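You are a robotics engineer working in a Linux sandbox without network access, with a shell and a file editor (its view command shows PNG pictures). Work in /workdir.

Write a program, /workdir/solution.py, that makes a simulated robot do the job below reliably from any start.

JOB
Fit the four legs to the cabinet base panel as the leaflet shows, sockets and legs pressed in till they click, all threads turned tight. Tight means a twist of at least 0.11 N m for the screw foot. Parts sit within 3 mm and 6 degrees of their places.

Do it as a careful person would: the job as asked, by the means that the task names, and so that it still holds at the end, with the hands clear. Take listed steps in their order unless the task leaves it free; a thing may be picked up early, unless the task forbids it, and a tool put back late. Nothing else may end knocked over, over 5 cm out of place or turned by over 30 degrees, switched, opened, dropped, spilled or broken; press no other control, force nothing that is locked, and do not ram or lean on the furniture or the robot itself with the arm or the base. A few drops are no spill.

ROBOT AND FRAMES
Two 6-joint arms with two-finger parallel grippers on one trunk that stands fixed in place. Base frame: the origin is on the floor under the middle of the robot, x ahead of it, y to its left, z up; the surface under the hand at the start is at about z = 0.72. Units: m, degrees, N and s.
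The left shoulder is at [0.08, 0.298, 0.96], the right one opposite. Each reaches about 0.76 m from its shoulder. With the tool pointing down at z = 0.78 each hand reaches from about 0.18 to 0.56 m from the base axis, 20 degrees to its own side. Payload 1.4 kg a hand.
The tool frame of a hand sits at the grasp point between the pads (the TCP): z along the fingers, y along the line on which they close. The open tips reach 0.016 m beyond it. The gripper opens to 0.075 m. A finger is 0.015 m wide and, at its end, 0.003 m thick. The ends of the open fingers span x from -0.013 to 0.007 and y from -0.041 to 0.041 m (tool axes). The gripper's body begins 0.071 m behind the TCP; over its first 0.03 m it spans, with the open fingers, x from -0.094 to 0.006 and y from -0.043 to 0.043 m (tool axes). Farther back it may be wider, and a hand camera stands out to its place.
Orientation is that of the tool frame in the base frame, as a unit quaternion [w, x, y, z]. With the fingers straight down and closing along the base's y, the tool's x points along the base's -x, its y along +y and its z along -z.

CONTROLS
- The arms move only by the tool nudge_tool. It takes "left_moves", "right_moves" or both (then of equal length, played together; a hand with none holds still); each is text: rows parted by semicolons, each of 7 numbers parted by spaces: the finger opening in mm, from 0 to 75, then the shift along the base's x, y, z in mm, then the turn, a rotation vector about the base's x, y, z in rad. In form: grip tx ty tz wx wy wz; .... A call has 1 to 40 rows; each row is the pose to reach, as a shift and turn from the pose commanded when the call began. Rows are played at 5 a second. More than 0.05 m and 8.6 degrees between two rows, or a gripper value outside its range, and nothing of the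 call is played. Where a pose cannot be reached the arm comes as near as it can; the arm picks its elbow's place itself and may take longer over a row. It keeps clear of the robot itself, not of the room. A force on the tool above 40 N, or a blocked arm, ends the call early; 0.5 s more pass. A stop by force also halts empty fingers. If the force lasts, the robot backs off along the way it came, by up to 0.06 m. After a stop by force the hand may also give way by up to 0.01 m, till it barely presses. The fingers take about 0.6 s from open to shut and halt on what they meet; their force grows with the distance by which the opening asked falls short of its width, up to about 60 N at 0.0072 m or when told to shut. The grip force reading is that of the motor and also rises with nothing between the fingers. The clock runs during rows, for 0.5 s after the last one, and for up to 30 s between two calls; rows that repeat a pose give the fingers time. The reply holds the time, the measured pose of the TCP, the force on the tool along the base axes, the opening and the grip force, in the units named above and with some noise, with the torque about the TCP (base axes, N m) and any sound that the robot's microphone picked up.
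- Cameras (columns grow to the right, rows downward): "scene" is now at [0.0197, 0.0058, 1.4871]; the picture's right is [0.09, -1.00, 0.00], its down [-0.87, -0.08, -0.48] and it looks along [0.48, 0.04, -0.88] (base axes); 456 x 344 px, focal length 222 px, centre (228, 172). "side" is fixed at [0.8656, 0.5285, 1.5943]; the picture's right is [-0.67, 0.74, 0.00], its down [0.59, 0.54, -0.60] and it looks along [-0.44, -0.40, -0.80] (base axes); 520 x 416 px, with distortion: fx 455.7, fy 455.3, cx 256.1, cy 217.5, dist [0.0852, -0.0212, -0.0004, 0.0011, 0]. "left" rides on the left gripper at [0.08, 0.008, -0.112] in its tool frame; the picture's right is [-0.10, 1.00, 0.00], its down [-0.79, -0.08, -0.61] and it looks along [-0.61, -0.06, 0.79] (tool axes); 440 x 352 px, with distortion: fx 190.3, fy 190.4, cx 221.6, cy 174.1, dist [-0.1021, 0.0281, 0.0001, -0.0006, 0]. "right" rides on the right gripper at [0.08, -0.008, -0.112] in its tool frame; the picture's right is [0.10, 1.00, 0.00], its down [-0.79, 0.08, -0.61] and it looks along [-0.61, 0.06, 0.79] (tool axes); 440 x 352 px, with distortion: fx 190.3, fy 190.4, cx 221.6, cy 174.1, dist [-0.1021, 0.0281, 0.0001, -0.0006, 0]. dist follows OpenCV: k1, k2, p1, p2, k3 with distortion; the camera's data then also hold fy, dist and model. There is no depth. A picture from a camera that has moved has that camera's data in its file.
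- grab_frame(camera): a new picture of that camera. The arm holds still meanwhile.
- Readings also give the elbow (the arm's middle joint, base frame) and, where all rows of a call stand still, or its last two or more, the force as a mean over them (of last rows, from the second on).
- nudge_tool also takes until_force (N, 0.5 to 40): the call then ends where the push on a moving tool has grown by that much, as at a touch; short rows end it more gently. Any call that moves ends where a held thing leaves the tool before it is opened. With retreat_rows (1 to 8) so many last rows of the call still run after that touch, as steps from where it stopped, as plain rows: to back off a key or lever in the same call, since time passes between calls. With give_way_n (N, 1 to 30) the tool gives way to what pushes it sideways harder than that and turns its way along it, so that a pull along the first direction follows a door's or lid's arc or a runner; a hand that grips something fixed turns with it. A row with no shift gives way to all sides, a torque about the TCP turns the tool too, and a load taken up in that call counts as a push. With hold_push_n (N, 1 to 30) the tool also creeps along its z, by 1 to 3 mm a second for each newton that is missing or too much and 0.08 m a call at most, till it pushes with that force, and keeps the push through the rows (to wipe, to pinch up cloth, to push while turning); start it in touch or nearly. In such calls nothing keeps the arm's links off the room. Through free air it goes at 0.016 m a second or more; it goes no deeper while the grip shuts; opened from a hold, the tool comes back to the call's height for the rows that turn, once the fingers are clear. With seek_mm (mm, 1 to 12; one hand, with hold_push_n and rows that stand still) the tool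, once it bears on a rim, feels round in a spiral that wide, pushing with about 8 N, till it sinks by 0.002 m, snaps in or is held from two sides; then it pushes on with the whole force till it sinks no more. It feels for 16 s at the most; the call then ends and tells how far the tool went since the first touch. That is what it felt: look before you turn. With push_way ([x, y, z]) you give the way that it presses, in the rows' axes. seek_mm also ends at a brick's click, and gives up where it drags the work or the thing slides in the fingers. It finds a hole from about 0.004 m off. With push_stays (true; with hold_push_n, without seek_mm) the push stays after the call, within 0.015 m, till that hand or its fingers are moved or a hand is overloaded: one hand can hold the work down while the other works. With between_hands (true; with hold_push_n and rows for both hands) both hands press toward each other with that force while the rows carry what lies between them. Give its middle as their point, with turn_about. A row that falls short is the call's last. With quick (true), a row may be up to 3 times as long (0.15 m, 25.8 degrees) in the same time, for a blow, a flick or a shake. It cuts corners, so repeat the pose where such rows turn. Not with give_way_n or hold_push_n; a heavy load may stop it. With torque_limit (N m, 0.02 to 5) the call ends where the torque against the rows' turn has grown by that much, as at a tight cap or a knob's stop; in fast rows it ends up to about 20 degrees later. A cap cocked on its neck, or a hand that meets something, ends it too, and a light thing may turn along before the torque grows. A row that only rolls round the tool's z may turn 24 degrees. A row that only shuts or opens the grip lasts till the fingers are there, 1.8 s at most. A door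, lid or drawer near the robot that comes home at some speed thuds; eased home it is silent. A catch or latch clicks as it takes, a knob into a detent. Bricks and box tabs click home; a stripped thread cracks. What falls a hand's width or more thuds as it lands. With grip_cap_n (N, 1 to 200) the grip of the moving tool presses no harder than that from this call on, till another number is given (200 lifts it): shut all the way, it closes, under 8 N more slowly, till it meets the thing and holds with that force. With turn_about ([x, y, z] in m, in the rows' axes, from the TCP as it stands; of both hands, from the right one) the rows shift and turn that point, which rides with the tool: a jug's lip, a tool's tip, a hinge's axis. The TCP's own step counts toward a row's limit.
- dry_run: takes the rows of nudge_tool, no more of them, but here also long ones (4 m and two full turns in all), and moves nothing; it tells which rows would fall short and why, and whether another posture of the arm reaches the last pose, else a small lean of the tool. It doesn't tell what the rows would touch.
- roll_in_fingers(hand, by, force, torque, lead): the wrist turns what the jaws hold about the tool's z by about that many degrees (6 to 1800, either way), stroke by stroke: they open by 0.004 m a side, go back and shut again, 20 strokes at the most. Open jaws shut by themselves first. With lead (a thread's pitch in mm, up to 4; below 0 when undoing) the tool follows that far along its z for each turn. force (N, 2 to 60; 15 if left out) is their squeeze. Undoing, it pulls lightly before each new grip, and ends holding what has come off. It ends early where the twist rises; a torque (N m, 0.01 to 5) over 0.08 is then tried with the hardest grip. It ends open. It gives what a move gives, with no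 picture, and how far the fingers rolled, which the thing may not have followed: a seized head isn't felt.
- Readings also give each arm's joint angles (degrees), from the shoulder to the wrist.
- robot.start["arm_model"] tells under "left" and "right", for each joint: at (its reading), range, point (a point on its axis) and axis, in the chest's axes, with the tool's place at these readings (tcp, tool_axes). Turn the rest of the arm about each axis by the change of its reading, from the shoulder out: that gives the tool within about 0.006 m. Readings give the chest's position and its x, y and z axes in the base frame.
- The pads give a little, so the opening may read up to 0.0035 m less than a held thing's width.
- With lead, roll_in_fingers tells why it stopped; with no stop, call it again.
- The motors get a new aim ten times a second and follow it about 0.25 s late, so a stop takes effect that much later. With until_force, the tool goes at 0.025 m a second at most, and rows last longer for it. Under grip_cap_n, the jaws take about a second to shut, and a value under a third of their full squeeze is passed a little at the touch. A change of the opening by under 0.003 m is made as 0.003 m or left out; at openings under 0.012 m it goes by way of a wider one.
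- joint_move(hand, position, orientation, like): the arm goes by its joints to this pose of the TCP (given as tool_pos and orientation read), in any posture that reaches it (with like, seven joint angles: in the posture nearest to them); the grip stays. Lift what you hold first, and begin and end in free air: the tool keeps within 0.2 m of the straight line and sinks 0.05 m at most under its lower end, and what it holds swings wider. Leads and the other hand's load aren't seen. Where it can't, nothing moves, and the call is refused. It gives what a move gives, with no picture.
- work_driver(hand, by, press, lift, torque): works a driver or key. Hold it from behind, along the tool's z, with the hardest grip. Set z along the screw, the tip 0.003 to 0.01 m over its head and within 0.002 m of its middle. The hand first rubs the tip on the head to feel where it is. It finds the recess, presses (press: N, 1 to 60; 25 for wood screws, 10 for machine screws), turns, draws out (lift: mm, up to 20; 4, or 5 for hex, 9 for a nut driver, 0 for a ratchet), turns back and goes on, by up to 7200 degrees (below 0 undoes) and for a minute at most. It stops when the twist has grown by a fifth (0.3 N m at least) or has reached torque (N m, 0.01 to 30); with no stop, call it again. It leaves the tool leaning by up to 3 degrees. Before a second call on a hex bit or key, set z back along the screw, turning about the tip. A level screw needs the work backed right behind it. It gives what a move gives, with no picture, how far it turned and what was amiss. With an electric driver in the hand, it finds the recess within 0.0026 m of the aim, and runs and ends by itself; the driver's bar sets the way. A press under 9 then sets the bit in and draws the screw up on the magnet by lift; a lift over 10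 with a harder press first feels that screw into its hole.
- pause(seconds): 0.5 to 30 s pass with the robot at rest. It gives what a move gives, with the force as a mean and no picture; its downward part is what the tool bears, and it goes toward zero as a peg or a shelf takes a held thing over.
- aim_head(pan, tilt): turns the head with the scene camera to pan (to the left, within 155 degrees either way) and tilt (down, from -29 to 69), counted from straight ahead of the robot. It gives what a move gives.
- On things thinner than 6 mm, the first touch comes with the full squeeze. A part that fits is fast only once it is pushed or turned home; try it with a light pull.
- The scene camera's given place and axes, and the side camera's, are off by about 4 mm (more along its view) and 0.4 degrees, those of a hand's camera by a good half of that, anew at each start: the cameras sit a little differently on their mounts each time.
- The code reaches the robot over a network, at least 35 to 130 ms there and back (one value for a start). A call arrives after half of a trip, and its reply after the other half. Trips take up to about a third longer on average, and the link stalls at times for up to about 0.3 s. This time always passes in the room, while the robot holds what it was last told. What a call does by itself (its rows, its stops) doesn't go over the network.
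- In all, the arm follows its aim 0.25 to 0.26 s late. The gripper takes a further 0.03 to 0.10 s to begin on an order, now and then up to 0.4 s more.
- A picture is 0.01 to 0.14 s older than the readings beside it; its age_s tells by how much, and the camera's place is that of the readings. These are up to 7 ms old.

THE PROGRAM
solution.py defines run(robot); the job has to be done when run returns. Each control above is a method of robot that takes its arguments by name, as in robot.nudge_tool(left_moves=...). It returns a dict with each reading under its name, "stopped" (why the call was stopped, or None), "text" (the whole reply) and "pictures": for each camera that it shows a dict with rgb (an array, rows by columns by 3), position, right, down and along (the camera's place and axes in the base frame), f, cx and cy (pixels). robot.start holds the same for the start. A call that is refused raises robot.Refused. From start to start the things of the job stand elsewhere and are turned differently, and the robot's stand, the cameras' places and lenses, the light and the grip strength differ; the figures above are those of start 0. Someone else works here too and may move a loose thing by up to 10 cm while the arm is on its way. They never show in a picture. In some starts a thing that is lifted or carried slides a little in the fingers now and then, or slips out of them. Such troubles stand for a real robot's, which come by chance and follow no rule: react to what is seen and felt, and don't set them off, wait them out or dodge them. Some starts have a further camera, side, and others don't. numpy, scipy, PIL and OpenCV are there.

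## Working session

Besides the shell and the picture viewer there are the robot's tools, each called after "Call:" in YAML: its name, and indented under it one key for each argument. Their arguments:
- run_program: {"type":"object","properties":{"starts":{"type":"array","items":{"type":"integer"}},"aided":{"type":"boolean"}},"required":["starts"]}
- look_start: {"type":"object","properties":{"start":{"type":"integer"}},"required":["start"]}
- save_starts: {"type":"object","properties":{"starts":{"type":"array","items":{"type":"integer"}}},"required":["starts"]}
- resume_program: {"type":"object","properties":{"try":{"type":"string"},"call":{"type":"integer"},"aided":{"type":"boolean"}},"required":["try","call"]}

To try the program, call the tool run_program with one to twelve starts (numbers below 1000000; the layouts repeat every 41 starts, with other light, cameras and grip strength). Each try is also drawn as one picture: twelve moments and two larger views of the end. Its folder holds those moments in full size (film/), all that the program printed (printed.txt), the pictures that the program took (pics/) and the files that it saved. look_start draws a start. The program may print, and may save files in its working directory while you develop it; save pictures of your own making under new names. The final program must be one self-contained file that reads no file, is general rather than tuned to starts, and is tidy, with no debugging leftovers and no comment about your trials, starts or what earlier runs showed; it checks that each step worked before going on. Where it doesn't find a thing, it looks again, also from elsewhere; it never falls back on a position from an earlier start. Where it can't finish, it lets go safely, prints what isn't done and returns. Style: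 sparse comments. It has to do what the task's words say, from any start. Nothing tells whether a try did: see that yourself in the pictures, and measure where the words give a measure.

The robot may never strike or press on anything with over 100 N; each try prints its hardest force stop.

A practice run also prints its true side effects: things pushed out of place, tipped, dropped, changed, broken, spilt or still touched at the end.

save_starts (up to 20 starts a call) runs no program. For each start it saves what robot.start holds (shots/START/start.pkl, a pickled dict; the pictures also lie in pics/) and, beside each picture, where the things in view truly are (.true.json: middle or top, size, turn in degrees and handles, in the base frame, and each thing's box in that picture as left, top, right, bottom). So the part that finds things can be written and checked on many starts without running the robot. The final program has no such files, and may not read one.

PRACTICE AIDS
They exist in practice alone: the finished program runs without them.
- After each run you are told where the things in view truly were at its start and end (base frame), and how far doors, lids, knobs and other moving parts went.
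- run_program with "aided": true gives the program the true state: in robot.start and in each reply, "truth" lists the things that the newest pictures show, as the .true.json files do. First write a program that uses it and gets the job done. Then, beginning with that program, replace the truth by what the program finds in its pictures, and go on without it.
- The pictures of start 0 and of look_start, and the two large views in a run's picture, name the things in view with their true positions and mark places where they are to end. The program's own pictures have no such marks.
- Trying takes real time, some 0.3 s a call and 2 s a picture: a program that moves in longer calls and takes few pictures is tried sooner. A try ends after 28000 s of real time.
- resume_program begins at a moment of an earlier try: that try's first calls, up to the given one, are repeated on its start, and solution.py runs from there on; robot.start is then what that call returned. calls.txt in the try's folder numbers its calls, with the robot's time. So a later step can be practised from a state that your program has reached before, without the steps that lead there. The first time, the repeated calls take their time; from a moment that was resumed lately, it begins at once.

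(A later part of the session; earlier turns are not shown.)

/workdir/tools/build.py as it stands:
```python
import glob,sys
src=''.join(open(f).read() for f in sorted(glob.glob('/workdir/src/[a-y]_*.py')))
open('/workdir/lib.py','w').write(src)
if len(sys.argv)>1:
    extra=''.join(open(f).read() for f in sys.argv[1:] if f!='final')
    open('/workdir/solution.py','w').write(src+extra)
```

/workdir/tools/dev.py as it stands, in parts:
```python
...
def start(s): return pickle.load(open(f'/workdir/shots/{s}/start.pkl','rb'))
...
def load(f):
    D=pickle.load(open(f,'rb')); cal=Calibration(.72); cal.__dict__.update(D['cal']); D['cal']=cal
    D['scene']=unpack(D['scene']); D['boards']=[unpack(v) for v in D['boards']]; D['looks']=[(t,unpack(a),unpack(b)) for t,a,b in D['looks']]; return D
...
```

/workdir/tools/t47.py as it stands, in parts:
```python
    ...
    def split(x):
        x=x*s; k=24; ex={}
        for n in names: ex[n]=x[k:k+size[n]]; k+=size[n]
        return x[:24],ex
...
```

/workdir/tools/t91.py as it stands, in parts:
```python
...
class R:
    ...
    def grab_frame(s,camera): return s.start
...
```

View /workdir/v/a.png

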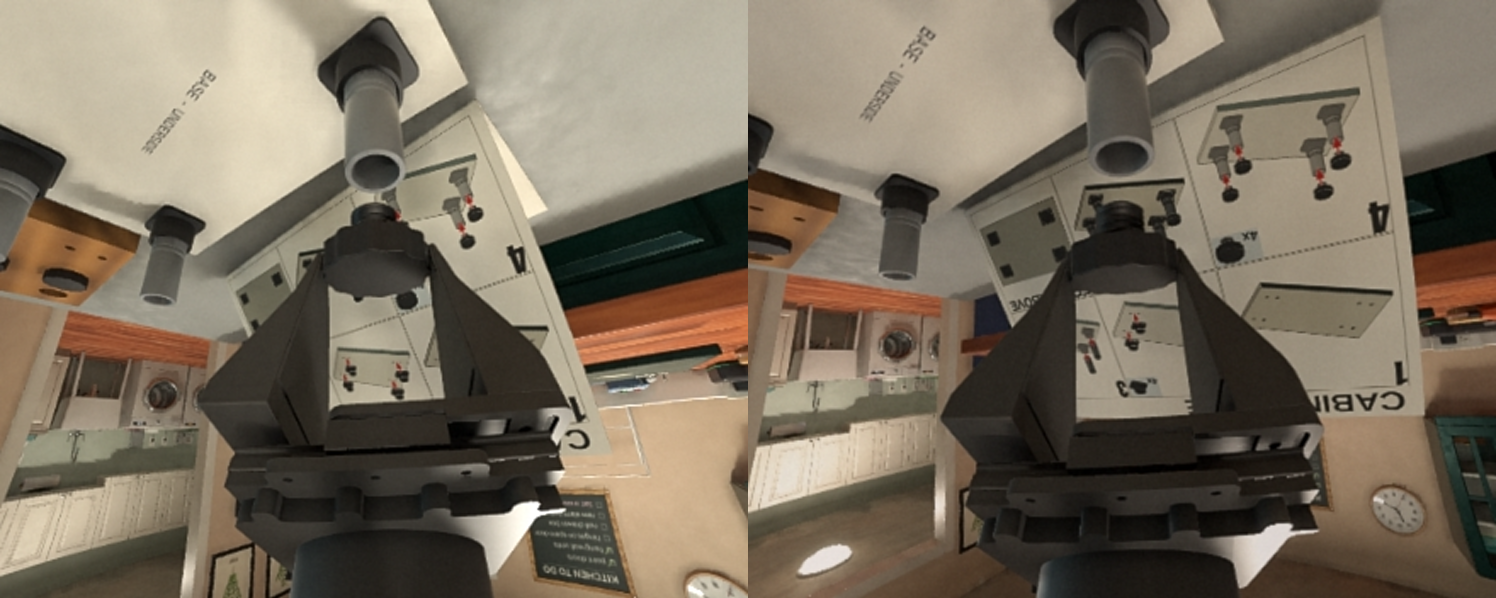

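```bash
cd /workdir; python3 - <<'E'
import pickle
log=pickle.load(open('/workdir/runs/041_start526/log.pkl','rb'))
print([k for k in log[967][1]], log[968][2]['left_tool_pos'], log[968][2]['right_tool_pos'])
E
cat > solution.py <<'E'
import numpy as np


def run(robot):
    side = min(('left', 'right'), key=lambda s: robot.start[s + '_gripper_width'])

    def yaw(r):
        w, x, y, z = r[side + '_orientation']
        return np.degrees(np.arctan2(2 * (x * y + w * z), 1 - 2 * (y * y + z * z)))

    y0 = yaw(robot.start)
    print(side, 'rest', robot.pause(seconds=1)[side + '_moment'])
    for deg in (0.2, 0.4, 0.6, 0.8, 1.0, 1.2, 1.5, 1.8, 2.1, 2.5, 3, 4, 5, 6, 6, 6, 6):
        row = f'0 0 0 0 0 0 {np.radians(deg):.5f}'
        r = robot.nudge_tool(**{side + '_moves': '; '.join([row] * 4)})
        print(f'undo by {deg}: turned {(yaw(r) - y0 + 180) % 360 - 180:.1f}', r[side + '_moment'], r['stopped'])
E
```

```text
['right_moves', 'torque_limit'] [0.1075, 0.5033, 1.003] [0.547, -0.2885, 0.8478]
```

Call:
resume_program:
  try: "runs/041_start526"
  call: 968
  aided: true

```text
start 526: the program ran to its end; ended at 1580 s after 18 calls; force stops 0; side effects: leg foot2 is still touched; picture: runs/043_start526/film.png
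truly, at the start (base frame, m): cabinet base panel middle [0.482, -0.165, 0.729], turned -89.0 degrees; leg socket middle [0.354, 0.083, 0.742], turned 125.0 degrees; leg socket middle [0.505, 0.107, 0.756], turned 0.0 degrees; leg socket middle [0.475, -0.641, 0.743], turned 180.0 degrees; leg socket middle [0.419, -0.29, 0.757], turned 50.0 degrees; cabinet leg middle [0.425, 0.283, 0.767], turned 0.0 degrees; cabinet leg middle [0.505, 0.283, 0.767], turned 0.0 degrees; cabinet leg middle [0.505, -0.583, 0.767], turned 180.0 degrees; cabinet leg middle [0.549, -0.65, 0.736], turned 110.0 degrees; screw foot middle [0.425, 0.195, 0.744], turned 0.0 degrees; screw foot middle [0.505, 0.195, 0.744], turned 0.0 degrees; screw foot middle [0.505, -0.495, 0.744], turned -180.0 degrees; screw foot middle [0.425, -0.495, 0.744], turned -180.0 degrees; lighting board middle [0.485, 0.665, 0.767], turned 180.0 degrees; green plug middle [0.37, 0.638, 0.738], turned -180.0 degrees; blue plug middle [0.33, 0.638, 0.738], turned 180.0 degrees
truly, at the end (base frame, m): cabinet base panel middle [0.485, -0.164, 0.729], turned -89.0 degrees; leg socket middle [0.544, -0.033, 0.747], turned -89.0 degrees; leg socket middle [0.42, -0.036, 0.747], turned -89.0 degrees; leg socket middle [0.55, -0.293, 0.747], turned -88.0 degrees; leg socket middle [0.426, -0.296, 0.747], turned 92.0 degrees; cabinet leg middle [0.544, -0.033, 0.786], turned -119.0 degrees; cabinet leg middle [0.42, -0.036, 0.786], turned -59.0 degrees; cabinet leg middle [0.426, -0.296, 0.786], turned -139.0 degrees; cabinet leg middle [0.55, -0.293, 0.786], turned -21.0 degrees; screw foot middle [0.425, 0.195, 0.744], turned 0.0 degrees; screw foot middle [0.544, -0.033, 0.825], turned -99.0 degrees; screw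 foot middle [0.549, -0.293, 0.826], turned -122.0 degrees; screw foot middle [0.425, -0.495, 0.744], turned 180.0 degrees; cabinet leaflet middle [0.729, -0.26, 0.853], turned -92.0 degrees; brown parts board middle [0.465, -0.495, 0.733], turned 180.0 degrees; blue plug middle [0.33, 0.638, 0.738], turned 180.0 degrees
right rest [0.08, -0.03, 0.04]
undo by 0.2: turned 0.0 [0.07, -0.07, -0.01] None
undo by 0.4: turned 0.2 [0.07, 0.02, -0.05] None
undo by 0.6: turned 0.3 [0.0, 0.0, -0.08] None
undo by 0.8: turned 0.6 [0.07, -0.06, -0.18] None
undo by 1.0: turned 1.5 [0.04, -0.04, -0.2] None
undo by 1.2: turned 2.9 [0.01, 0.01, -0.16] None
undo by 1.5: turned 4.1 [-0.01, 0.01, -0.2] None
undo by 1.8: turned 5.9 [-0.04, 0.07, -0.21] None
undo by 2.1: turned 8.0 [-0.02, 0.08, -0.2] None
undo by 2.5: turned 10.5 [-0.02, 0.09, -0.2] None
undo by 3: turned 13.8 [-0.03, 0.02, -0.18] None
undo by 4: turned 18.2 [-0.12, 0.15, -0.11] None
undo by 5: turned 23.3 [-0.17, 0.05, -0.1] None
undo by 6: turned 29.6 [-0.23, 0.12, -0.07] None
undo by 6: turned 35.8 [-0.23, 0.07, -0.09] None
undo by 6: turned 41.6 [-0.18, -0.07, -0.07] None
undo by 6: turned 47.6 [-0.25, 0.03, -0.07] None
```

```bash
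cd /workdir; cat > solution.py <<'E'
import numpy as np


def run(robot):
    side = 'right'

    def yaw(r):
        w, x, y, z = r[side + '_orientation']
        return np.degrees(np.arctan2(2 * (x * y + w * z), 1 - 2 * (y * y + z * z)))

    def foot():
        t = robot.grab_frame(camera='right')['truth']
        return [(x['name'][:5], x['yaw']) for x in t if np.hypot(x['centre'][0] - 0.55, x['centre'][1] + 0.293) < 0.02]

    y0 = yaw(robot.start)
    print('rest', robot.pause(seconds=1)[side + '_moment'], foot())
    for k, deg in enumerate([3] * 11 + [-3] * 10 + [-1.5] * 5 + [-2, -2.5, -3]):
        row = f'0 0 0 0 0 0 {np.radians(deg):.5f}'
        r = robot.nudge_tool(**{side + '_moves': '; '.join([row] * 6)})
        print(f'{deg}: at {(yaw(r) - y0 + 180) % 360 - 180:.1f}', r[side + '_moment'][2], foot() if k % 4 == 2 or k > 25 else '')
E
```

```text
(no output)
```

Call:
resume_program:
  try: "runs/041_start526"
  call: 968
  aided: true

```text
start 526: the program ran to its end; ended at 1608 s after 40 calls; force stops 0; side effects: leg foot2 is still touched; picture: runs/044_start526/film.png
truly, at the start (base frame, m): cabinet base panel middle [0.482, -0.165, 0.729], turned -89.0 degrees; leg socket middle [0.354, 0.083, 0.742], turned 125.0 degrees; leg socket middle [0.505, 0.107, 0.756], turned 0.0 degrees; leg socket middle [0.475, -0.641, 0.743], turned 180.0 degrees; leg socket middle [0.419, -0.29, 0.757], turned 50.0 degrees; cabinet leg middle [0.425, 0.283, 0.767], turned 0.0 degrees; cabinet leg middle [0.505, 0.283, 0.767], turned 0.0 degrees; cabinet leg middle [0.505, -0.583, 0.767], turned 180.0 degrees; cabinet leg middle [0.549, -0.65, 0.736], turned 110.0 degrees; screw foot middle [0.425, 0.195, 0.744], turned 0.0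 degrees; screw foot middle [0.505, 0.195, 0.744], turned 0.0 degrees; screw foot middle [0.505, -0.495, 0.744], turned -180.0 degrees; screw foot middle [0.425, -0.495, 0.744], turned -180.0 degrees; lighting board middle [0.485, 0.665, 0.767], turned 180.0 degrees; green plug middle [0.37, 0.638, 0.738], turned -180.0 degrees; blue plug middle [0.33, 0.638, 0.738], turned 180.0 degrees
truly, at the end (base frame, m): cabinet base panel middle [0.485, -0.164, 0.729], turned -89.0 degrees; leg socket middle [0.544, -0.033, 0.747], turned -89.0 degrees; leg socket middle [0.42, -0.036, 0.747], turned -89.0 degrees; leg socket middle [0.55, -0.293, 0.747], turned -89.0 degrees; leg socket middle [0.426, -0.295, 0.747], turned 92.0 degrees; cabinet leg middle [0.544, -0.033, 0.786], turned -119.0 degrees; cabinet leg middle [0.42, -0.036, 0.786], turned -59.0 degrees; cabinet leg middle [0.426, -0.295, 0.786], turned -139.0 degrees; cabinet leg middle [0.55, -0.293, 0.786], turned -21.0 degrees; screw foot middle [0.425, 0.195, 0.744], turned 0.0 degrees; screw foot middle [0.544, -0.033, 0.825], turned -99.0 degrees; screw foot middle [0.55, -0.292, 0.825], turned -169.0 degrees; screw foot middle [0.425, -0.495, 0.744], turned 180.0 degrees; cabinet leaflet middle [0.729, -0.26, 0.853], turned -92.0 degrees; brown parts board middle [0.465, -0.495, 0.733], turned 180.0 degrees; blue plug middle [0.18, 0.638, 0.738], turned -180.0 degrees
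rest [0.08, -0.03, 0.04] [('leg s', -89.0), ('cabin', -21.0), ('screw', -168.0)]
3: at 1.6 -0.17 
3: at 4.5 -0.21 
3: at 7.6 -0.2 [('leg s', -88.0), ('cabin', -21.0), ('screw', -161.0)]
3: at 10.3 -0.15 
3: at 13.4 -0.13 
3: at 16.7 -0.13 
3: at 19.9 -0.12 [('leg s', -88.0), ('cabin', -21.0), ('screw', -149.0)]
3: at 23.2 -0.12 
3: at 26.3 -0.07 
3: at 29.8 -0.04 
3: at 32.6 -0.04 [('leg s', -89.0), ('cabin', -21.0), ('screw', -137.0)]
-3: at 30.3 0.03 
-3: at 27.6 0.07 
-3: at 24.5 0.08 
-3: at 21.7 0.07 [('leg s', -89.0), ('cabin', -21.0), ('screw', -148.0)]
-3: at 18.9 0.11 
-3: at 15.9 0.12 
-3: at 13.0 0.15 
-3: at 9.9 0.18 [('leg s', -89.0), ('cabin', -21.0), ('screw', -159.0)]
-3: at 7.2 0.18 
-3: at 4.1 0.23 
-1.5: at 2.9 0.22 
-1.5: at 1.1 0.17 [('leg s', -89.0), ('cabin', -21.0), ('screw', -168.0)]
-1.5: at 0.0 0.3 
-1.5: at -0.7 0.35 
-1.5: at -2.0 0.45 
-2: at -3.8 0.48 [('leg s', -89.0), ('cabin', -21.0), ('screw', -169.0)]
-2.5: at -6.8 0.43 [('leg s', -89.0), ('cabin', -21.0), ('screw', -169.0)]
-3: at -9.8 0.38 [('leg s', -89.0), ('cabin', -21.0), ('screw', -169.0)]
```

```bash
cd /workdir; python3 tools/build.py final; cmp solution.py bak/final_1.py && echo restored; python3 - <<'E'
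import glob,re,numpy as np
ends=[]
for f in sorted(glob.glob('/workdir/runs/041_*/dev.txt')+glob.glob('/workdir/runs/034_*/dev.txt')):
    last=None; row=[]
    for l in open(f):
        m=re.search(r'twist (-?\d+) by',l)
        if m: last=int(m.group(1))
        if ('PLAN' in l or 'END' in l) and last is not None:
            row.append(last); last=None
    ends+=row; print(f.split('/')[-2],row)
print(len(ends),np.percentile(ends,[0,5,50,95,100]))
E
```

```text
restored
034_start248 [1069, 1101, 1081, 1093]
034_start249 [1081, 1082, 1081, 1082]
034_start253 [1084, 1081, 1083, 1083]
034_start264 [1084, 1082, 1082, 1083]
034_start270 [1087, 1082, 1081, 1080]
034_start271 [1083, 1080, 1082, 1081]
034_start278 [1082, 1084, 1082, 1085]
034_start280 [1083, 1081, 1082, 1084]
034_start282 [1080, 1081, 1080, 1084]
034_start300 [1079, 1081, 1084, 1082]
041_start411 [1091, 1082, 1082, 1142]
041_start414 [1082, 1083, 1081, 1083]
041_start419 [1077, 1081, 1080, 1082]
041_start454 [1080, 1085, 1085, 1082]
041_start462 [1076, 1088, 1082, 1094]
041_start465 [1083, 1082, 1079, 1082]
041_start471 [1096, 1081, 1083, 1084]
041_start472 [1082, 1084, 1084, 1085]
041_start495 [1082, 1080, 1082, 1081]
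041_start502 [1086, 1085, 1082, 1084]
041_start521 [1085, 1088, 1079, 1082]
041_start526 [1085, 1082, 1080, 1080]
88 [1069.  1079.  1082.  1092.3 1142. ]
```

Call:
run_program:
  starts: [611,612,613,615,616,617,618,619,620,621,622,623]
  aided: false

```text
start 611: the program ran to its end; ended at 1550 s after 986 calls; force stops 0; side effects: none; picture: runs/045_start611/film.png
truly, at the start (base frame, m): cabinet base panel middle [0.476, -0.059, 0.729], turned -94.0 degrees; leg socket middle [0.425, 0.207, 0.756], turned 0.0 degrees; leg socket middle [0.505, 0.207, 0.756], turned 0.0 degrees; leg socket middle [0.506, -0.308, 0.756], turned -178.0 degrees; leg socket middle [0.378, -0.167, 0.757], turned 2.0 degrees; cabinet leg middle [0.425, 0.383, 0.767], turned 0.0 degrees; cabinet leg middle [0.505, 0.383, 0.767], turned 0.0 degrees; cabinet leg middle [0.513, -0.484, 0.767], turned -178.0 degrees; cabinet leg middle [0.433, -0.487, 0.767], turned -178.0 degrees; screw foot middle [0.425, 0.295, 0.744], turned 0.0 degrees; screw foot middle [0.505, 0.295, 0.744], turned 0.0 degrees; screw foot middle [0.509, -0.396, 0.744], turned -178.0 degrees; screw foot middle [0.429, -0.4, 0.744], turned -178.0 degrees; brown parts board middle [0.469, -0.398, 0.733], turned -178.0 degrees; pine parts board middle [0.465, 0.295, 0.733], turned 0.0 degrees; cabinet leaflet middle [0.754, -0.024, 0.853], turned -100.0 degrees
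truly, at the end (base frame, m): cabinet base panel middle [0.477, -0.059, 0.729], turned -93.0 degrees; leg socket middle [0.547, 0.067, 0.747], turned 87.0 degrees; leg socket middle [0.423, 0.074, 0.747], turned 87.0 degrees; leg socket middle [0.531, -0.193, 0.747], turned 86.0 degrees; leg socket middle [0.407, -0.185, 0.747], turned 87.0 degrees; cabinet leg middle [0.423, 0.074, 0.786], turned 87.0 degrees; cabinet leg middle [0.547, 0.067, 0.786], turned -28.0 degrees; cabinet leg middle [0.531, -0.193, 0.786], turned -144.0 degrees; cabinet leg middle [0.407, -0.185, 0.786], turned 86.0 degrees; screw foot middle [0.423, 0.074, 0.825], turned 116.0 degrees; screw foot middle [0.547, 0.067, 0.825], turned 27.0 degrees; screw foot middle [0.531, -0.193, 0.825], turned 45.0 degrees; screw foot middle [0.407, -0.185, 0.825], turned 36.0 degrees; blue plug middle [0.33, 0.738, 0.738], turned 180.0 degrees
All sockets and legs have clicked and all feet are tight.

start 612: the program ran to its end; ended at 2011 s after 1269 calls; force stops 0; side effects: none; picture: runs/045_start612/film.png
truly, at the start (base frame, m): cabinet base panel middle [0.49, -0.05, 0.729], turned -90.0 degrees; leg socket middle [0.431, 0.15, 0.746], turned 0.0 degrees; leg socket middle [0.565, 0.16, 0.742], turned -119.0 degrees; leg socket middle [0.505, -0.307, 0.756], turned -180.0 degrees; leg socket middle [0.368, -0.258, 0.745], turned 5.0 degrees; cabinet leg middle [0.425, 0.383, 0.767], turned 0.0 degrees; cabinet leg middle [0.505, 0.383, 0.767], turned 0.0 degrees; cabinet leg middle [0.551, -0.541, 0.736], turned -72.0 degrees; cabinet leg middle [0.425, -0.483, 0.767], turned -180.0 degrees; screw foot middle [0.425, 0.295, 0.744], turned 0.0 degrees;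 screw foot middle [0.509, 0.451, 0.737], turned 70.0 degrees; screw foot middle [0.505, -0.395, 0.744], turned 180.0 degrees; screw foot middle [0.425, -0.395, 0.744], turned 180.0 degrees; brown parts board middle [0.465, -0.395, 0.733], turned -180.0 degrees; blue plug middle [0.33, 0.738, 0.738], turned 180.0 degrees; green plug middle [0.37, 0.738, 0.738], turned -180.0 degrees
truly, at the end (base frame, m): cabinet base panel middle [0.492, -0.052, 0.729], turned -89.0 degrees; leg socket middle [0.553, 0.078, 0.747], turned 90.0 degrees; leg socket middle [0.429, 0.077, 0.747], turned -89.0 degrees; leg socket middle [0.556, -0.182, 0.747], turned -89.0 degrees; leg socket middle [0.432, -0.183, 0.747], turned 91.0 degrees; cabinet leg middle [0.429, 0.077, 0.786], turned 91.0 degrees; cabinet leg middle [0.553, 0.078, 0.786], turned -70.0 degrees; cabinet leg middle [0.432, -0.183, 0.786], turned 136.0 degrees; cabinet leg middle [0.556, -0.182, 0.786], turned 51.0 degrees; screw foot middle [0.429, 0.077, 0.825], turned 110.0 degrees; screw foot middle [0.553, 0.078, 0.825], turned -48.0 degrees; screw foot middle [0.556, -0.182, 0.825], turned 51.0 degrees; screw foot middle [0.432, -0.183, 0.825], turned -139.0 degrees; blue plug middle [0.33, 0.738, 0.738], turned 180.0 degrees
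All sockets and legs have clicked and all feet are tight.

start 613: the program ran to its end; ended at 2068 s after 1285 calls; force stops 0; side effects: none; picture: runs/045_start613/film.png
truly, at the start (base frame, m): cabinet base panel middle [0.54, -0.1, 0.729], turned -90.0 degrees; leg socket middle [0.382, 0.188, 0.739], turned 141.0 degrees; leg socket middle [0.589, 0.108, 0.754], turned 34.0 degrees; leg socket middle [0.555, -0.357, 0.756], turned 180.0 degrees; leg socket middle [0.419, -0.297, 0.743], turned -131.0 degrees; cabinet leg middle [0.475, 0.333, 0.767], turned 0.0 degrees; cabinet leg middle [0.663, 0.356, 0.736], turned -81.0 degrees; cabinet leg middle [0.555, -0.533, 0.767], turned 180.0 degrees; cabinet leg middle [0.475, -0.533, 0.767], turned 180.0 degrees; screw foot middle [0.475, 0.245, 0.744], turned 0.0 degrees; screw foot middle [0.555, 0.245, 0.744], turned 0.0 degrees; screw foot middle [0.555, -0.445, 0.744], turned 180.0 degrees; screw foot middle [0.475, -0.445, 0.744], turned 180.0 degrees; brown parts board middle [0.515, -0.445, 0.733], turned 180.0 degrees; pine parts board middle [0.515, 0.245, 0.733], turned 0.0 degrees; cabinet leaflet middle [0.787, -0.18, 0.853], turned -87.0 degrees
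truly, at the end (base frame, m): cabinet base panel middle [0.543, -0.102, 0.729], turned -90.0 degrees; leg socket middle [0.481, 0.028, 0.747], turned 90.0 degrees; leg socket middle [0.605, 0.028, 0.747], turned 90.0 degrees; leg socket middle [0.605, -0.232, 0.747], turned -90.0 degrees; leg socket middle [0.481, -0.232, 0.747], turned 91.0 degrees; cabinet leg middle [0.481, 0.028, 0.786], turned 130.0 degrees; cabinet leg middle [0.605, 0.028, 0.786], turned 94.0 degrees; cabinet leg middle [0.605, -0.232, 0.786], turned -141.0 degrees; cabinet leg middle [0.481, -0.232, 0.786], turned -170.0 degrees; screw foot middle [0.481, 0.028, 0.825], turned -40.0 degrees; screw foot middle [0.605, 0.028, 0.825], turned -41.0 degrees; screw foot middle [0.605, -0.232, 0.825], turned 170.0 degrees; screw foot middle [0.481, -0.232, 0.825], turned -170.0 degrees; blue plug middle [0.23, 0.688, 0.738], turned -180.0 degrees; blue lead middle [0.305, 0.793, 0.735]
Setback: the fingers did not close on the socket as they should
All sockets and legs have clicked and all feet are tight.

start 615: the program ran to its end; ended at 1736 s after 1182 calls; force stops 0; side effects: none; picture: runs/045_start615/film.png
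truly, at the start (base frame, m): cabinet base panel middle [0.54, 0.05, 0.729], turned -90.0 degrees; leg socket middle [0.409, 0.262, 0.739], turned 123.0 degrees; leg socket middle [0.555, 0.307, 0.756], turned 0.0 degrees; leg socket middle [0.59, -0.205, 0.756], turned 177.0 degrees; leg socket middle [0.449, -0.081, 0.757], turned 128.0 degrees; cabinet leg middle [0.475, 0.483, 0.767], turned 0.0 degrees; cabinet leg middle [0.555, 0.483, 0.767], turned 0.0 degrees; cabinet leg middle [0.581, -0.381, 0.767], turned 177.0 degrees; cabinet leg middle [0.501, -0.377, 0.767], turned 177.0 degrees; screw foot middle [0.475, 0.395, 0.744], turned 0.0 degrees; screw foot middle [0.555, 0.395, 0.744], turned 0.0 degrees; screw foot middle [0.586, -0.293, 0.744], turned 177.0 degrees; screw foot middle [0.506, -0.289, 0.744], turned 177.0 degrees; pine parts board middle [0.515, 0.395, 0.733], turned 0.0 degrees; brown parts board middle [0.546, -0.291, 0.733], turned 177.0 degrees
truly, at the end (base frame, m): cabinet base panel middle [0.54, 0.05, 0.729], turned -90.0 degrees; leg socket middle [0.478, 0.18, 0.747], turned 90.0 degrees; leg socket middle [0.602, 0.18, 0.747], turned -90.0 degrees; leg socket middle [0.601, -0.08, 0.747], turned -90.0 degrees; leg socket middle [0.477, -0.08, 0.747], turned 90.0 degrees; cabinet leg middle [0.478, 0.18, 0.786], turned -10.0 degrees; cabinet leg middle [0.602, 0.18, 0.786], turned -10.0 degrees; cabinet leg middle [0.601, -0.08, 0.786], turned -110.0 degrees; cabinet leg middle [0.477, -0.08, 0.786], turned -150.0 degrees; screw foot middle [0.478, 0.18, 0.825], turned -100.0 degrees; screw foot middle [0.602, 0.18, 0.825], turned -16.0 degrees; screw foot middle [0.601, -0.08, 0.825], turned 139.0 degrees; screw foot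 middle [0.477, -0.08, 0.825], turned -89.0 degrees
All sockets and legs have clicked and all feet are tight.

start 616: the program ran to its end; ended at 1768 s after 1199 calls; force stops 0; side effects: none; picture: runs/045_start616/film.png
truly, at the start (base frame, m): cabinet base panel middle [0.54, 0.0, 0.729], turned -90.0 degrees; leg socket middle [0.38, 0.294, 0.739], turned -7.0 degrees; leg socket middle [0.598, 0.202, 0.753], turned -119.0 degrees; leg socket middle [0.586, -0.202, 0.746], turned 171.0 degrees; leg socket middle [0.45, -0.138, 0.757], turned -7.0 degrees; cabinet leg middle [0.475, 0.433, 0.767], turned 0.0 degrees; cabinet leg middle [0.555, 0.433, 0.767], turned 0.0 degrees; cabinet leg middle [0.555, -0.433, 0.767], turned 180.0 degrees; cabinet leg middle [0.475, -0.433, 0.767], turned 180.0 degrees; screw foot middle [0.475, 0.345, 0.744], turned 0.0 degrees; screw foot middle [0.555, 0.345, 0.744], turned 0.0 degrees; screw foot middle [0.555, -0.345, 0.744], turned 180.0 degrees; screw foot middle [0.475, -0.345, 0.744], turned 180.0 degrees; brown parts board middle [0.515, -0.345, 0.733], turned 180.0 degrees; pine parts board middle [0.515, 0.345, 0.733], turned 0.0 degrees; blue plug middle [0.23, 0.788, 0.738], turned -180.0 degrees
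truly, at the end (base frame, m): cabinet base panel middle [0.54, 0.001, 0.729], turned -90.0 degrees; leg socket middle [0.477, 0.13, 0.747], turned 90.0 degrees; leg socket middle [0.601, 0.131, 0.747], turned -90.0 degrees; leg socket middle [0.603, -0.129, 0.747], turned 90.0 degrees; leg socket middle [0.479, -0.13, 0.747], turned 90.0 degrees; cabinet leg middle [0.477, 0.13, 0.786], turned 141.0 degrees; cabinet leg middle [0.601, 0.131, 0.786], turned -20.0 degrees; cabinet leg middle [0.603, -0.129, 0.786], turned -169.0 degrees; cabinet leg middle [0.479, -0.13, 0.786], turned -150.0 degrees; screw foot middle [0.477, 0.13, 0.825], turned 1.0 degrees; screw foot middle [0.601, 0.131, 0.825], turned -60.0 degrees; screw foot middle [0.603, -0.129, 0.825], turned 159.0 degrees; screw foot middle [0.479, -0.13, 0.825], turned 160.0 degrees
All sockets and legs have clicked and all feet are tight.

start 617: the program ran to its end; ended at 1893 s after 1248 calls; force stops 0; side effects: none; picture: runs/045_start617/film.png
truly, at the start (base frame, m): cabinet base panel middle [0.423, -0.08, 0.729], turned 180.0 degrees; leg socket middle [0.347, 0.266, 0.739], turned -43.0 degrees; leg socket middle [0.539, 0.151, 0.743], turned -172.0 degrees; leg socket middle [0.493, -0.282, 0.756], turned -171.0 degrees; leg socket middle [0.356, -0.236, 0.738], turned 25.0 degrees; cabinet leg middle [0.456, 0.499, 0.736], turned -154.0 degrees; cabinet leg middle [0.507, 0.387, 0.767], turned -2.0 degrees; cabinet leg middle [0.52, -0.456, 0.767], turned -171.0 degrees; cabinet leg middle [0.441, -0.468, 0.767], turned -171.0 degrees; screw foot middle [0.425, 0.301, 0.744], turned -2.0 degrees; screw foot middle [0.505, 0.299, 0.744], turned -2.0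 degrees; screw foot middle [0.572, -0.358, 0.737], turned -118.0 degrees; screw foot middle [0.428, -0.381, 0.744], turned -171.0 degrees; pine parts board middle [0.465, 0.3, 0.733], turned -2.0 degrees; brown parts board middle [0.467, -0.375, 0.733], turned -171.0 degrees
truly, at the end (base frame, m): cabinet base panel middle [0.424, -0.08, 0.729], turned 180.0 degrees; leg socket middle [0.294, -0.018, 0.747], turned -180.0 degrees; leg socket middle [0.554, -0.018, 0.747], turned 180.0 degrees; leg socket middle [0.554, -0.142, 0.747], turned 180.0 degrees; leg socket middle [0.294, -0.142, 0.747], turned -180.0 degrees; cabinet leg middle [0.294, -0.018, 0.786], turned 53.0 degrees; cabinet leg middle [0.554, -0.018, 0.786], turned -50.0 degrees; cabinet leg middle [0.554, -0.142, 0.786], turned 180.0 degrees; cabinet leg middle [0.294, -0.142, 0.786], turned -1.0 degrees; screw foot middle [0.294, -0.018, 0.825], turned 111.0 degrees; screw foot middle [0.554, -0.018, 0.825], turned 44.0 degrees; screw foot middle [0.554, -0.142, 0.825], turned -129.0 degrees; screw foot middle [0.294, -0.142, 0.825], turned 162.0 degrees; green plug middle [0.37, 0.738, 0.738], turned -180.0 degrees
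All sockets and legs have clicked and all feet are tight.

start 618: the program ran to its end; ended at 1664 s after 1076 calls; force stops 0; side effects: none; picture: runs/045_start618/film.png
truly, at the start (base frame, m): cabinet base panel middle [0.489, -0.052, 0.729], turned -89.0 degrees; leg socket middle [0.34, 0.268, 0.738], turned -86.0 degrees; leg socket middle [0.491, 0.245, 0.756], turned -5.0 degrees; leg socket middle [0.512, -0.242, 0.752], turned 152.0 degrees; leg socket middle [0.435, -0.157, 0.757], turned -12.0 degrees; cabinet leg middle [0.427, 0.428, 0.767], turned -5.0 degrees; cabinet leg middle [0.507, 0.421, 0.767], turned -5.0 degrees; cabinet leg middle [0.508, -0.485, 0.767], turned -179.0 degrees; cabinet leg middle [0.281, -0.477, 0.736], turned 79.0 degrees; screw foot middle [0.419, 0.34, 0.744], turned -5.0 degrees; screw foot middle [0.564, 0.315, 0.737], turned -102.0 degrees; screw foot middle [0.507, -0.397, 0.744], turned -179.0 degrees; screw foot middle [0.427, -0.398, 0.744], turned -179.0 degrees; brown parts board middle [0.467, -0.398, 0.733], turned -180.0 degrees; pine parts board middle [0.459, 0.337, 0.733], turned -5.0 degrees; blue plug middle [0.33, 0.738, 0.738], turned 180.0 degrees
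truly, at the end (base frame, m): cabinet base panel middle [0.488, -0.053, 0.729], turned -90.0 degrees; leg socket middle [0.55, 0.077, 0.747], turned 90.0 degrees; leg socket middle [0.426, 0.077, 0.747], turned 90.0 degrees; leg socket middle [0.551, -0.183, 0.747], turned 90.0 degrees; leg socket middle [0.427, -0.183, 0.747], turned -90.0 degrees; cabinet leg middle [0.426, 0.077, 0.786], turned 120.0 degrees; cabinet leg middle [0.55, 0.077, 0.786], turned -70.0 degrees; cabinet leg middle [0.551, -0.183, 0.786], turned -130.0 degrees; cabinet leg middle [0.427, -0.183, 0.786], turned 144.0 degrees; screw foot middle [0.426, 0.077, 0.825], turned 120.0 degrees; screw foot middle [0.55, 0.077, 0.825], turned -88.0 degrees; screw foot middle [0.551, -0.183, 0.825], turned 11.0 degrees; screw foot middle [0.427, -0.183, 0.825], turned -170.0 degrees; blue plug middle [0.33, 0.738, 0.738], turned 180.0 degrees
solution.py:1338: RuntimeWarning: invalid value encountered in log
  bands = np.log(sample(view.grey, q) + 8).reshape(-1, 4, 6).mean(2)
All sockets and legs have clicked and all feet are tight.

start 619: the program ran to its end; ended at 1551 s after 1010 calls; force stops 0; side effects: none; picture: runs/045_start619/film.png
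truly, at the start (base frame, m): cabinet base panel middle [0.49, -0.05, 0.729], turned -90.0 degrees; leg socket middle [0.367, 0.152, 0.742], turned 97.0 degrees; leg socket middle [0.543, 0.171, 0.756], turned 65.0 degrees; leg socket middle [0.534, -0.293, 0.756], turned -177.0 degrees; leg socket middle [0.339, -0.15, 0.739], turned -146.0 degrees; cabinet leg middle [0.425, 0.383, 0.767], turned 0.0 degrees; cabinet leg middle [0.505, 0.383, 0.767], turned 0.0 degrees; cabinet leg middle [0.543, -0.469, 0.767], turned -177.0 degrees; cabinet leg middle [0.463, -0.473, 0.767], turned -177.0 degrees; screw foot middle [0.425, 0.295, 0.744], turned 0.0 degrees; screw foot middle [0.505, 0.295, 0.744], turned 0.0 degrees; screw foot middle [0.538, -0.381, 0.744], turned -177.0 degrees; screw foot middle [0.459, -0.385, 0.744], turned -177.0 degrees; blue plug middle [0.33, 0.738, 0.738], turned 180.0 degrees; green plug middle [0.37, 0.738, 0.738], turned -180.0 degrees; lighting board middle [0.485, 0.765, 0.767], turned 180.0 degrees
truly, at the end (base frame, m): cabinet base panel middle [0.491, -0.05, 0.729], turned -90.0 degrees; leg socket middle [0.429, 0.08, 0.747], turned 90.0 degrees; leg socket middle [0.553, 0.08, 0.747], turned -90.0 degrees; leg socket middle [0.553, -0.18, 0.747], turned -90.0 degrees; leg socket middle [0.429, -0.18, 0.747], turned -90.0 degrees; cabinet leg middle [0.429, 0.08, 0.786], turned 91.0 degrees; cabinet leg middle [0.553, 0.08, 0.786], turned 10.0 degrees; cabinet leg middle [0.553, -0.18, 0.786], turned -150.0 degrees; cabinet leg middle [0.429, -0.18, 0.786], turned -149.0 degrees; screw foot middle [0.429, 0.08, 0.825], turned 130.0 degrees; screw foot middle [0.553, 0.08, 0.825], turned 51.0 degrees; screw foot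 middle [0.553, -0.18, 0.825], turned 171.0 degrees; screw foot middle [0.429, -0.18, 0.825], turned -99.0 degrees; blue plug middle [0.33, 0.738, 0.738], turned 180.0 degrees
All sockets and legs have clicked and all feet are tight.

start 620: the program ran to its end; ended at 1577 s after 1002 calls; force stops 0; side effects: none; picture: runs/045_start620/film.png
truly, at the start (base frame, m): cabinet base panel middle [0.49, -0.05, 0.729], turned -90.0 degrees; leg socket middle [0.329, 0.221, 0.739], turned -134.0 degrees; leg socket middle [0.505, 0.207, 0.756], turned 0.0 degrees; leg socket middle [0.534, -0.253, 0.753], turned -15.0 degrees; leg socket middle [0.438, -0.178, 0.757], turned -100.0 degrees; cabinet leg middle [0.337, 0.376, 0.736], turned 91.0 degrees; cabinet leg middle [0.505, 0.383, 0.767], turned 0.0 degrees; cabinet leg middle [0.505, -0.483, 0.767], turned 180.0 degrees; cabinet leg middle [0.425, -0.483, 0.767], turned 180.0 degrees; screw foot middle [0.425, 0.295, 0.744], turned 0.0 degrees; screw foot middle [0.505, 0.295, 0.744], turned 0.0 degrees; screw foot middle [0.566, -0.381, 0.737], turned 16.0 degrees; screw foot middle [0.425, -0.395, 0.744], turned 180.0 degrees; brown parts board middle [0.465, -0.395, 0.733], turned 180.0 degrees; pine parts board middle [0.465, 0.295, 0.733], turned 0.0 degrees
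truly, at the end (base frame, m): cabinet base panel middle [0.494, -0.05, 0.729], turned -90.0 degrees; leg socket middle [0.555, 0.08, 0.747], turned -89.0 degrees; leg socket middle [0.431, 0.08, 0.747], turned 90.0 degrees; leg socket middle [0.556, -0.18, 0.747], turned -90.0 degrees; leg socket middle [0.432, -0.18, 0.747], turned -90.0 degrees; cabinet leg middle [0.555, 0.08, 0.786], turned 130.0 degrees; cabinet leg middle [0.431, 0.08, 0.786], turned 140.0 degrees; cabinet leg middle [0.556, -0.18, 0.786], turned -150.0 degrees; cabinet leg middle [0.432, -0.18, 0.786], turned 90.0 degrees; screw foot middle [0.431, 0.08, 0.825], turned 120.0 degrees; screw foot middle [0.555, 0.08, 0.825], turned 12.0 degrees; screw foot middle [0.556, -0.18, 0.825], turned -21.0 degrees; screw foot middle [0.432, -0.18, 0.825], turned -119.0 degrees; blue plug middle [0.33, 0.738, 0.738], turned 180.0 degrees
All sockets and legs have clicked and all feet are tight.

start 621: the program ran to its end; ended at 1695 s after 1102 calls; force stops 0; side effects: none; picture: runs/045_start621/film.png
truly, at the start (base frame, m): cabinet base panel middle [0.49, -0.05, 0.729], turned -90.0 degrees; leg socket middle [0.335, 0.154, 0.739], turned 166.0 degrees; leg socket middle [0.505, 0.207, 0.756], turned 0.0 degrees; leg socket middle [0.507, -0.25, 0.746], turned -180.0 degrees; leg socket middle [0.414, -0.238, 0.746], turned 112.0 degrees; cabinet leg middle [0.425, 0.383, 0.767], turned 0.0 degrees; cabinet leg middle [0.505, 0.383, 0.767], turned 0.0 degrees; cabinet leg middle [0.505, -0.483, 0.767], turned -180.0 degrees; cabinet leg middle [0.425, -0.483, 0.767], turned -180.0 degrees; screw foot middle [0.425, 0.295, 0.744], turned 0.0 degrees; screw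 foot middle [0.57, 0.323, 0.737], turned -59.0 degrees; screw foot middle [0.505, -0.395, 0.744], turned -180.0 degrees; screw foot middle [0.425, -0.395, 0.744], turned -180.0 degrees; brown parts board middle [0.465, -0.395, 0.733], turned -180.0 degrees; pine parts board middle [0.465, 0.295, 0.733], turned 0.0 degrees; blue plug middle [0.33, 0.738, 0.738], turned 180.0 degrees
truly, at the end (base frame, m): cabinet base panel middle [0.488, -0.049, 0.729], turned -90.0 degrees; leg socket middle [0.426, 0.081, 0.747], turned -90.0 degrees; leg socket middle [0.55, 0.081, 0.747], turned -90.0 degrees; leg socket middle [0.551, -0.179, 0.747], turned 90.0 degrees; leg socket middle [0.427, -0.179, 0.747], turned 91.0 degrees; cabinet leg middle [0.426, 0.081, 0.786], turned 150.0 degrees; cabinet leg middle [0.55, 0.081, 0.786], turned -40.0 degrees; cabinet leg middle [0.551, -0.179, 0.786], turned -179.0 degrees; cabinet leg middle [0.427, -0.179, 0.786], turned 90.0 degrees; screw foot middle [0.426, 0.081, 0.825], turned 80.0 degrees; screw foot middle [0.55, 0.081, 0.825], turned -108.0 degrees; screw foot middle [0.551, -0.179, 0.825], turned -180.0 degrees; screw foot middle [0.427, -0.179, 0.825], turned -159.0 degrees; blue plug middle [0.18, 0.738, 0.738], turned -180.0 degrees; blue plug middle [0.33, 0.738, 0.738], turned 180.0 degrees
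Setback: the socket is not where it was seen
All sockets and legs have clicked and all feet are tight.

start 622: the program ran to its end; ended at 1611 s after 1028 calls; force stops 0; side effects: none; picture: runs/045_start622/film.png
truly, at the start (base frame, m): cabinet base panel middle [0.491, -0.043, 0.729], turned -90.0 degrees; leg socket middle [0.341, 0.213, 0.739], turned -179.0 degrees; leg socket middle [0.505, 0.207, 0.756], turned 0.0 degrees; leg socket middle [0.493, -0.302, 0.756], turned 179.0 degrees; leg socket middle [0.347, -0.156, 0.738], turned 154.0 degrees; cabinet leg middle [0.425, 0.383, 0.767], turned 0.0 degrees; cabinet leg middle [0.505, 0.383, 0.767], turned 0.0 degrees; cabinet leg middle [0.489, -0.478, 0.767], turned 179.0 degrees; cabinet leg middle [0.488, -0.591, 0.736], turned 162.0 degrees; screw foot middle [0.425, 0.295, 0.744], turned 0.0 degrees; screw foot middle [0.571, 0.298, 0.737], turned 14.0 degrees; screw foot middle [0.375, -0.546, 0.737], turned -154.0 degrees; screw foot middle [0.411, -0.389, 0.744], turned 179.0 degrees; brown parts board middle [0.451, -0.389, 0.733], turned 179.0 degrees; pine parts board middle [0.465, 0.295, 0.733], turned 0.0 degrees
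truly, at the end (base frame, m): cabinet base panel middle [0.49, -0.044, 0.729], turned -90.0 degrees; leg socket middle [0.553, 0.086, 0.747], turned -90.0 degrees; leg socket middle [0.429, 0.086, 0.747], turned 90.0 degrees; leg socket middle [0.552, -0.174, 0.747], turned 90.0 degrees; leg socket middle [0.428, -0.174, 0.747], turned 89.0 degrees; cabinet leg middle [0.429, 0.086, 0.786], turned 90.0 degrees; cabinet leg middle [0.553, 0.086, 0.786], turned -50.0 degrees; cabinet leg middle [0.428, -0.174, 0.786], turned -130.0 degrees; cabinet leg middle [0.552, -0.174, 0.786], turned 118.0 degrees; screw foot middle [0.429, 0.086, 0.825], turned 119.0 degrees; screw foot middle [0.553, 0.086, 0.825], turned -78.0 degrees; screw foot middle [0.552, -0.174, 0.825], turned -79.0 degrees; screw foot middle [0.428, -0.174, 0.825], turned 120.0 degrees; brown parts board middle [0.451, -0.389, 0.733], turned 179.0 degrees
All sockets and legs have clicked and all feet are tight.

start 623: the program ran to its end; ended at 1769 s after 1134 calls; force stops 0; side effects: none; picture: runs/045_start623/film.png
truly, at the start (base frame, m): cabinet base panel middle [0.49, -0.05, 0.729], turned -90.0 degrees; leg socket middle [0.331, 0.265, 0.739], turned -30.0 degrees; leg socket middle [0.505, 0.207, 0.756], turned 0.0 degrees; leg socket middle [0.505, -0.307, 0.756], turned -180.0 degrees; leg socket middle [0.402, -0.241, 0.748], turned 15.0 degrees; cabinet leg middle [0.425, 0.383, 0.767], turned 0.0 degrees; cabinet leg middle [0.505, 0.383, 0.767], turned 0.0 degrees; cabinet leg middle [0.423, -0.57, 0.736], turned -2.0 degrees; cabinet leg middle [0.425, -0.483, 0.767], turned -180.0 degrees; screw foot middle [0.425, 0.295, 0.744], turned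 0.0 degrees; screw foot middle [0.505, 0.295, 0.744], turned 0.0 degrees; screw foot middle [0.505, -0.395, 0.744], turned -180.0 degrees; screw foot middle [0.425, -0.395, 0.744], turned -180.0 degrees; brown parts board middle [0.465, -0.395, 0.733], turned -180.0 degrees; pine parts board middle [0.465, 0.295, 0.733], turned 0.0 degrees; blue plug middle [0.33, 0.738, 0.738], turned 180.0 degrees
truly, at the end (base frame, m): cabinet base panel middle [0.49, -0.052, 0.729], turned -91.0 degrees; leg socket middle [0.43, 0.079, 0.747], turned -91.0 degrees; leg socket middle [0.554, 0.077, 0.747], turned 89.0 degrees; leg socket middle [0.55, -0.183, 0.747], turned -91.0 degrees; leg socket middle [0.426, -0.181, 0.747], turned -91.0 degrees; cabinet leg middle [0.43, 0.079, 0.786], turned 89.0 degrees; cabinet leg middle [0.554, 0.077, 0.786], turned -10.0 degrees; cabinet leg middle [0.55, -0.183, 0.786], turned -163.0 degrees; cabinet leg middle [0.426, -0.181, 0.786], turned 89.0 degrees; screw foot middle [0.43, 0.079, 0.825], turned 10.0 degrees; screw foot middle [0.554, 0.077, 0.825], turned 21.0 degrees; screw foot middle [0.55, -0.183, 0.825], turned 39.0 degrees; screw foot middle [0.426, -0.181, 0.825], turned -131.0 degrees
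All sockets and legs have clicked and all feet are tight.
```

```bash
cd /workdir; python3 - <<'E'
import glob,re
for r in ['042_start601','042_start604','042_start609','045_start621','045_start613']:
    pics=sorted(glob.glob(f'runs/{r}/pics/*.png'),key=lambda f:int(re.search(r'/(\d+)_',f.split('pics')[1]).group(1)))
    names=[p.split('/')[-1][:-4] for p in pics]
    idx=[i for i,n in enumerate(names) if 'scene' in n]
    print(r,[names[i] for i in idx])
    for i in idx[2:]: print('   ',names[max(0,i-4):i+4])
E
```

```text
042_start601 ['000_scene', '007_scene', '198_scene']
    ['138_right', '141_right', '159_right', '190_left', '198_scene', '201_left', '204_left', '208_left']
042_start604 ['000_scene', '007_scene', '202_scene']
    ['169_right', '173_right', '176_right', '197_left', '202_scene', '205_left', '208_left', '213_left']
042_start609 ['000_scene', '007_scene', '179_scene']
    ['131_right', '134_right', '146_right', '174_left', '179_scene', '182_left', '185_left', '189_left']
045_start621 ['000_scene', '007_scene', '185_scene']
    ['148_right', '151_right', '154_right', '180_left', '185_scene', '188_left', '191_left', '195_left']
045_start613 ['000_scene', '007_scene', '094_scene']
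    ['065_left', '069_left', '073_left', '078_left', '094_scene', '097_left', '102_left', '106_left']
```

```bash
cd /workdir; python3 - <<'E'
import cv2,numpy as np
def rd(r,n): return cv2.imread(f'runs/{r}/pics/{n}.png')
def lab(i,t):
    i=i.copy(); cv2.putText(i,t,(4,14),0,0.45,(0,255,255),1); return i
rows=[]
for r,a,b in (('042_start601','190_left','198_scene'),('042_start604','197_left','202_scene'),('042_start609','174_left','179_scene'),('045_start621','180_left','185_scene')):
    crop=lambda im: cv2.resize(im[105:205,95:295],None,fx=2.6,fy=2.6,interpolation=cv2.INTER_CUBIC)
    rows.append(np.hstack([lab(crop(rd(r,'007_scene')),r+' first'),lab(cv2.resize(rd(r,a),(325,260)),a),lab(crop(rd(r,b)),b)]))
cv2.imwrite('v/a.png',np.vstack(rows))
r='045_start613'
ims=[lab(cv2.resize(rd(r,n)[20:260,100:340],(480,480),interpolation=cv2.INTER_CUBIC),n) for n in ('065_left','069_left','073_left','078_left','097_left','102_left')]
cv2.imwrite('v/b.png',np.vstack([np.hstack(ims[:3]),np.hstack(ims[3:])]))
E
sed -n 62,96p runs/045_start613/calls.txt | tr '\n' ';'
```

```text
62 159.3 s grab_frame;63 160.2 s nudge_tool;64 161.3 s pause;65 162.8 s nudge_tool;66 163.9 s pause;67 169.5 s nudge_tool;68 170.6 s pause;69 171.6 s nudge_tool;70 172.7 s pause;71 175.1 s nudge_tool;72 176.2 s pause;73 181.0 s nudge_tool;74 182.1 s pause;75 182.2 s grab_frame;76 187.4 s nudge_tool;77 188.5 s pause;78 188.6 s grab_frame;79 194.5 s nudge_tool;80 196.1 s pause;81 197.7 s pause;82 197.8 s grab_frame;83 207.5 s nudge_tool;84 208.6 s pause;85 208.7 s grab_frame;86 232.0 s nudge_tool;87 233.6 s pause;88 233.7 s grab_frame;89 235.2 s nudge_tool;90 236.8 s pause;91 238.0 s nudge_tool;92 239.6 s pause;93 241.2 s pause;94 243.2 s nudge_tool;95 244.8 s pause;96 245.6 s nudge_tool;
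```

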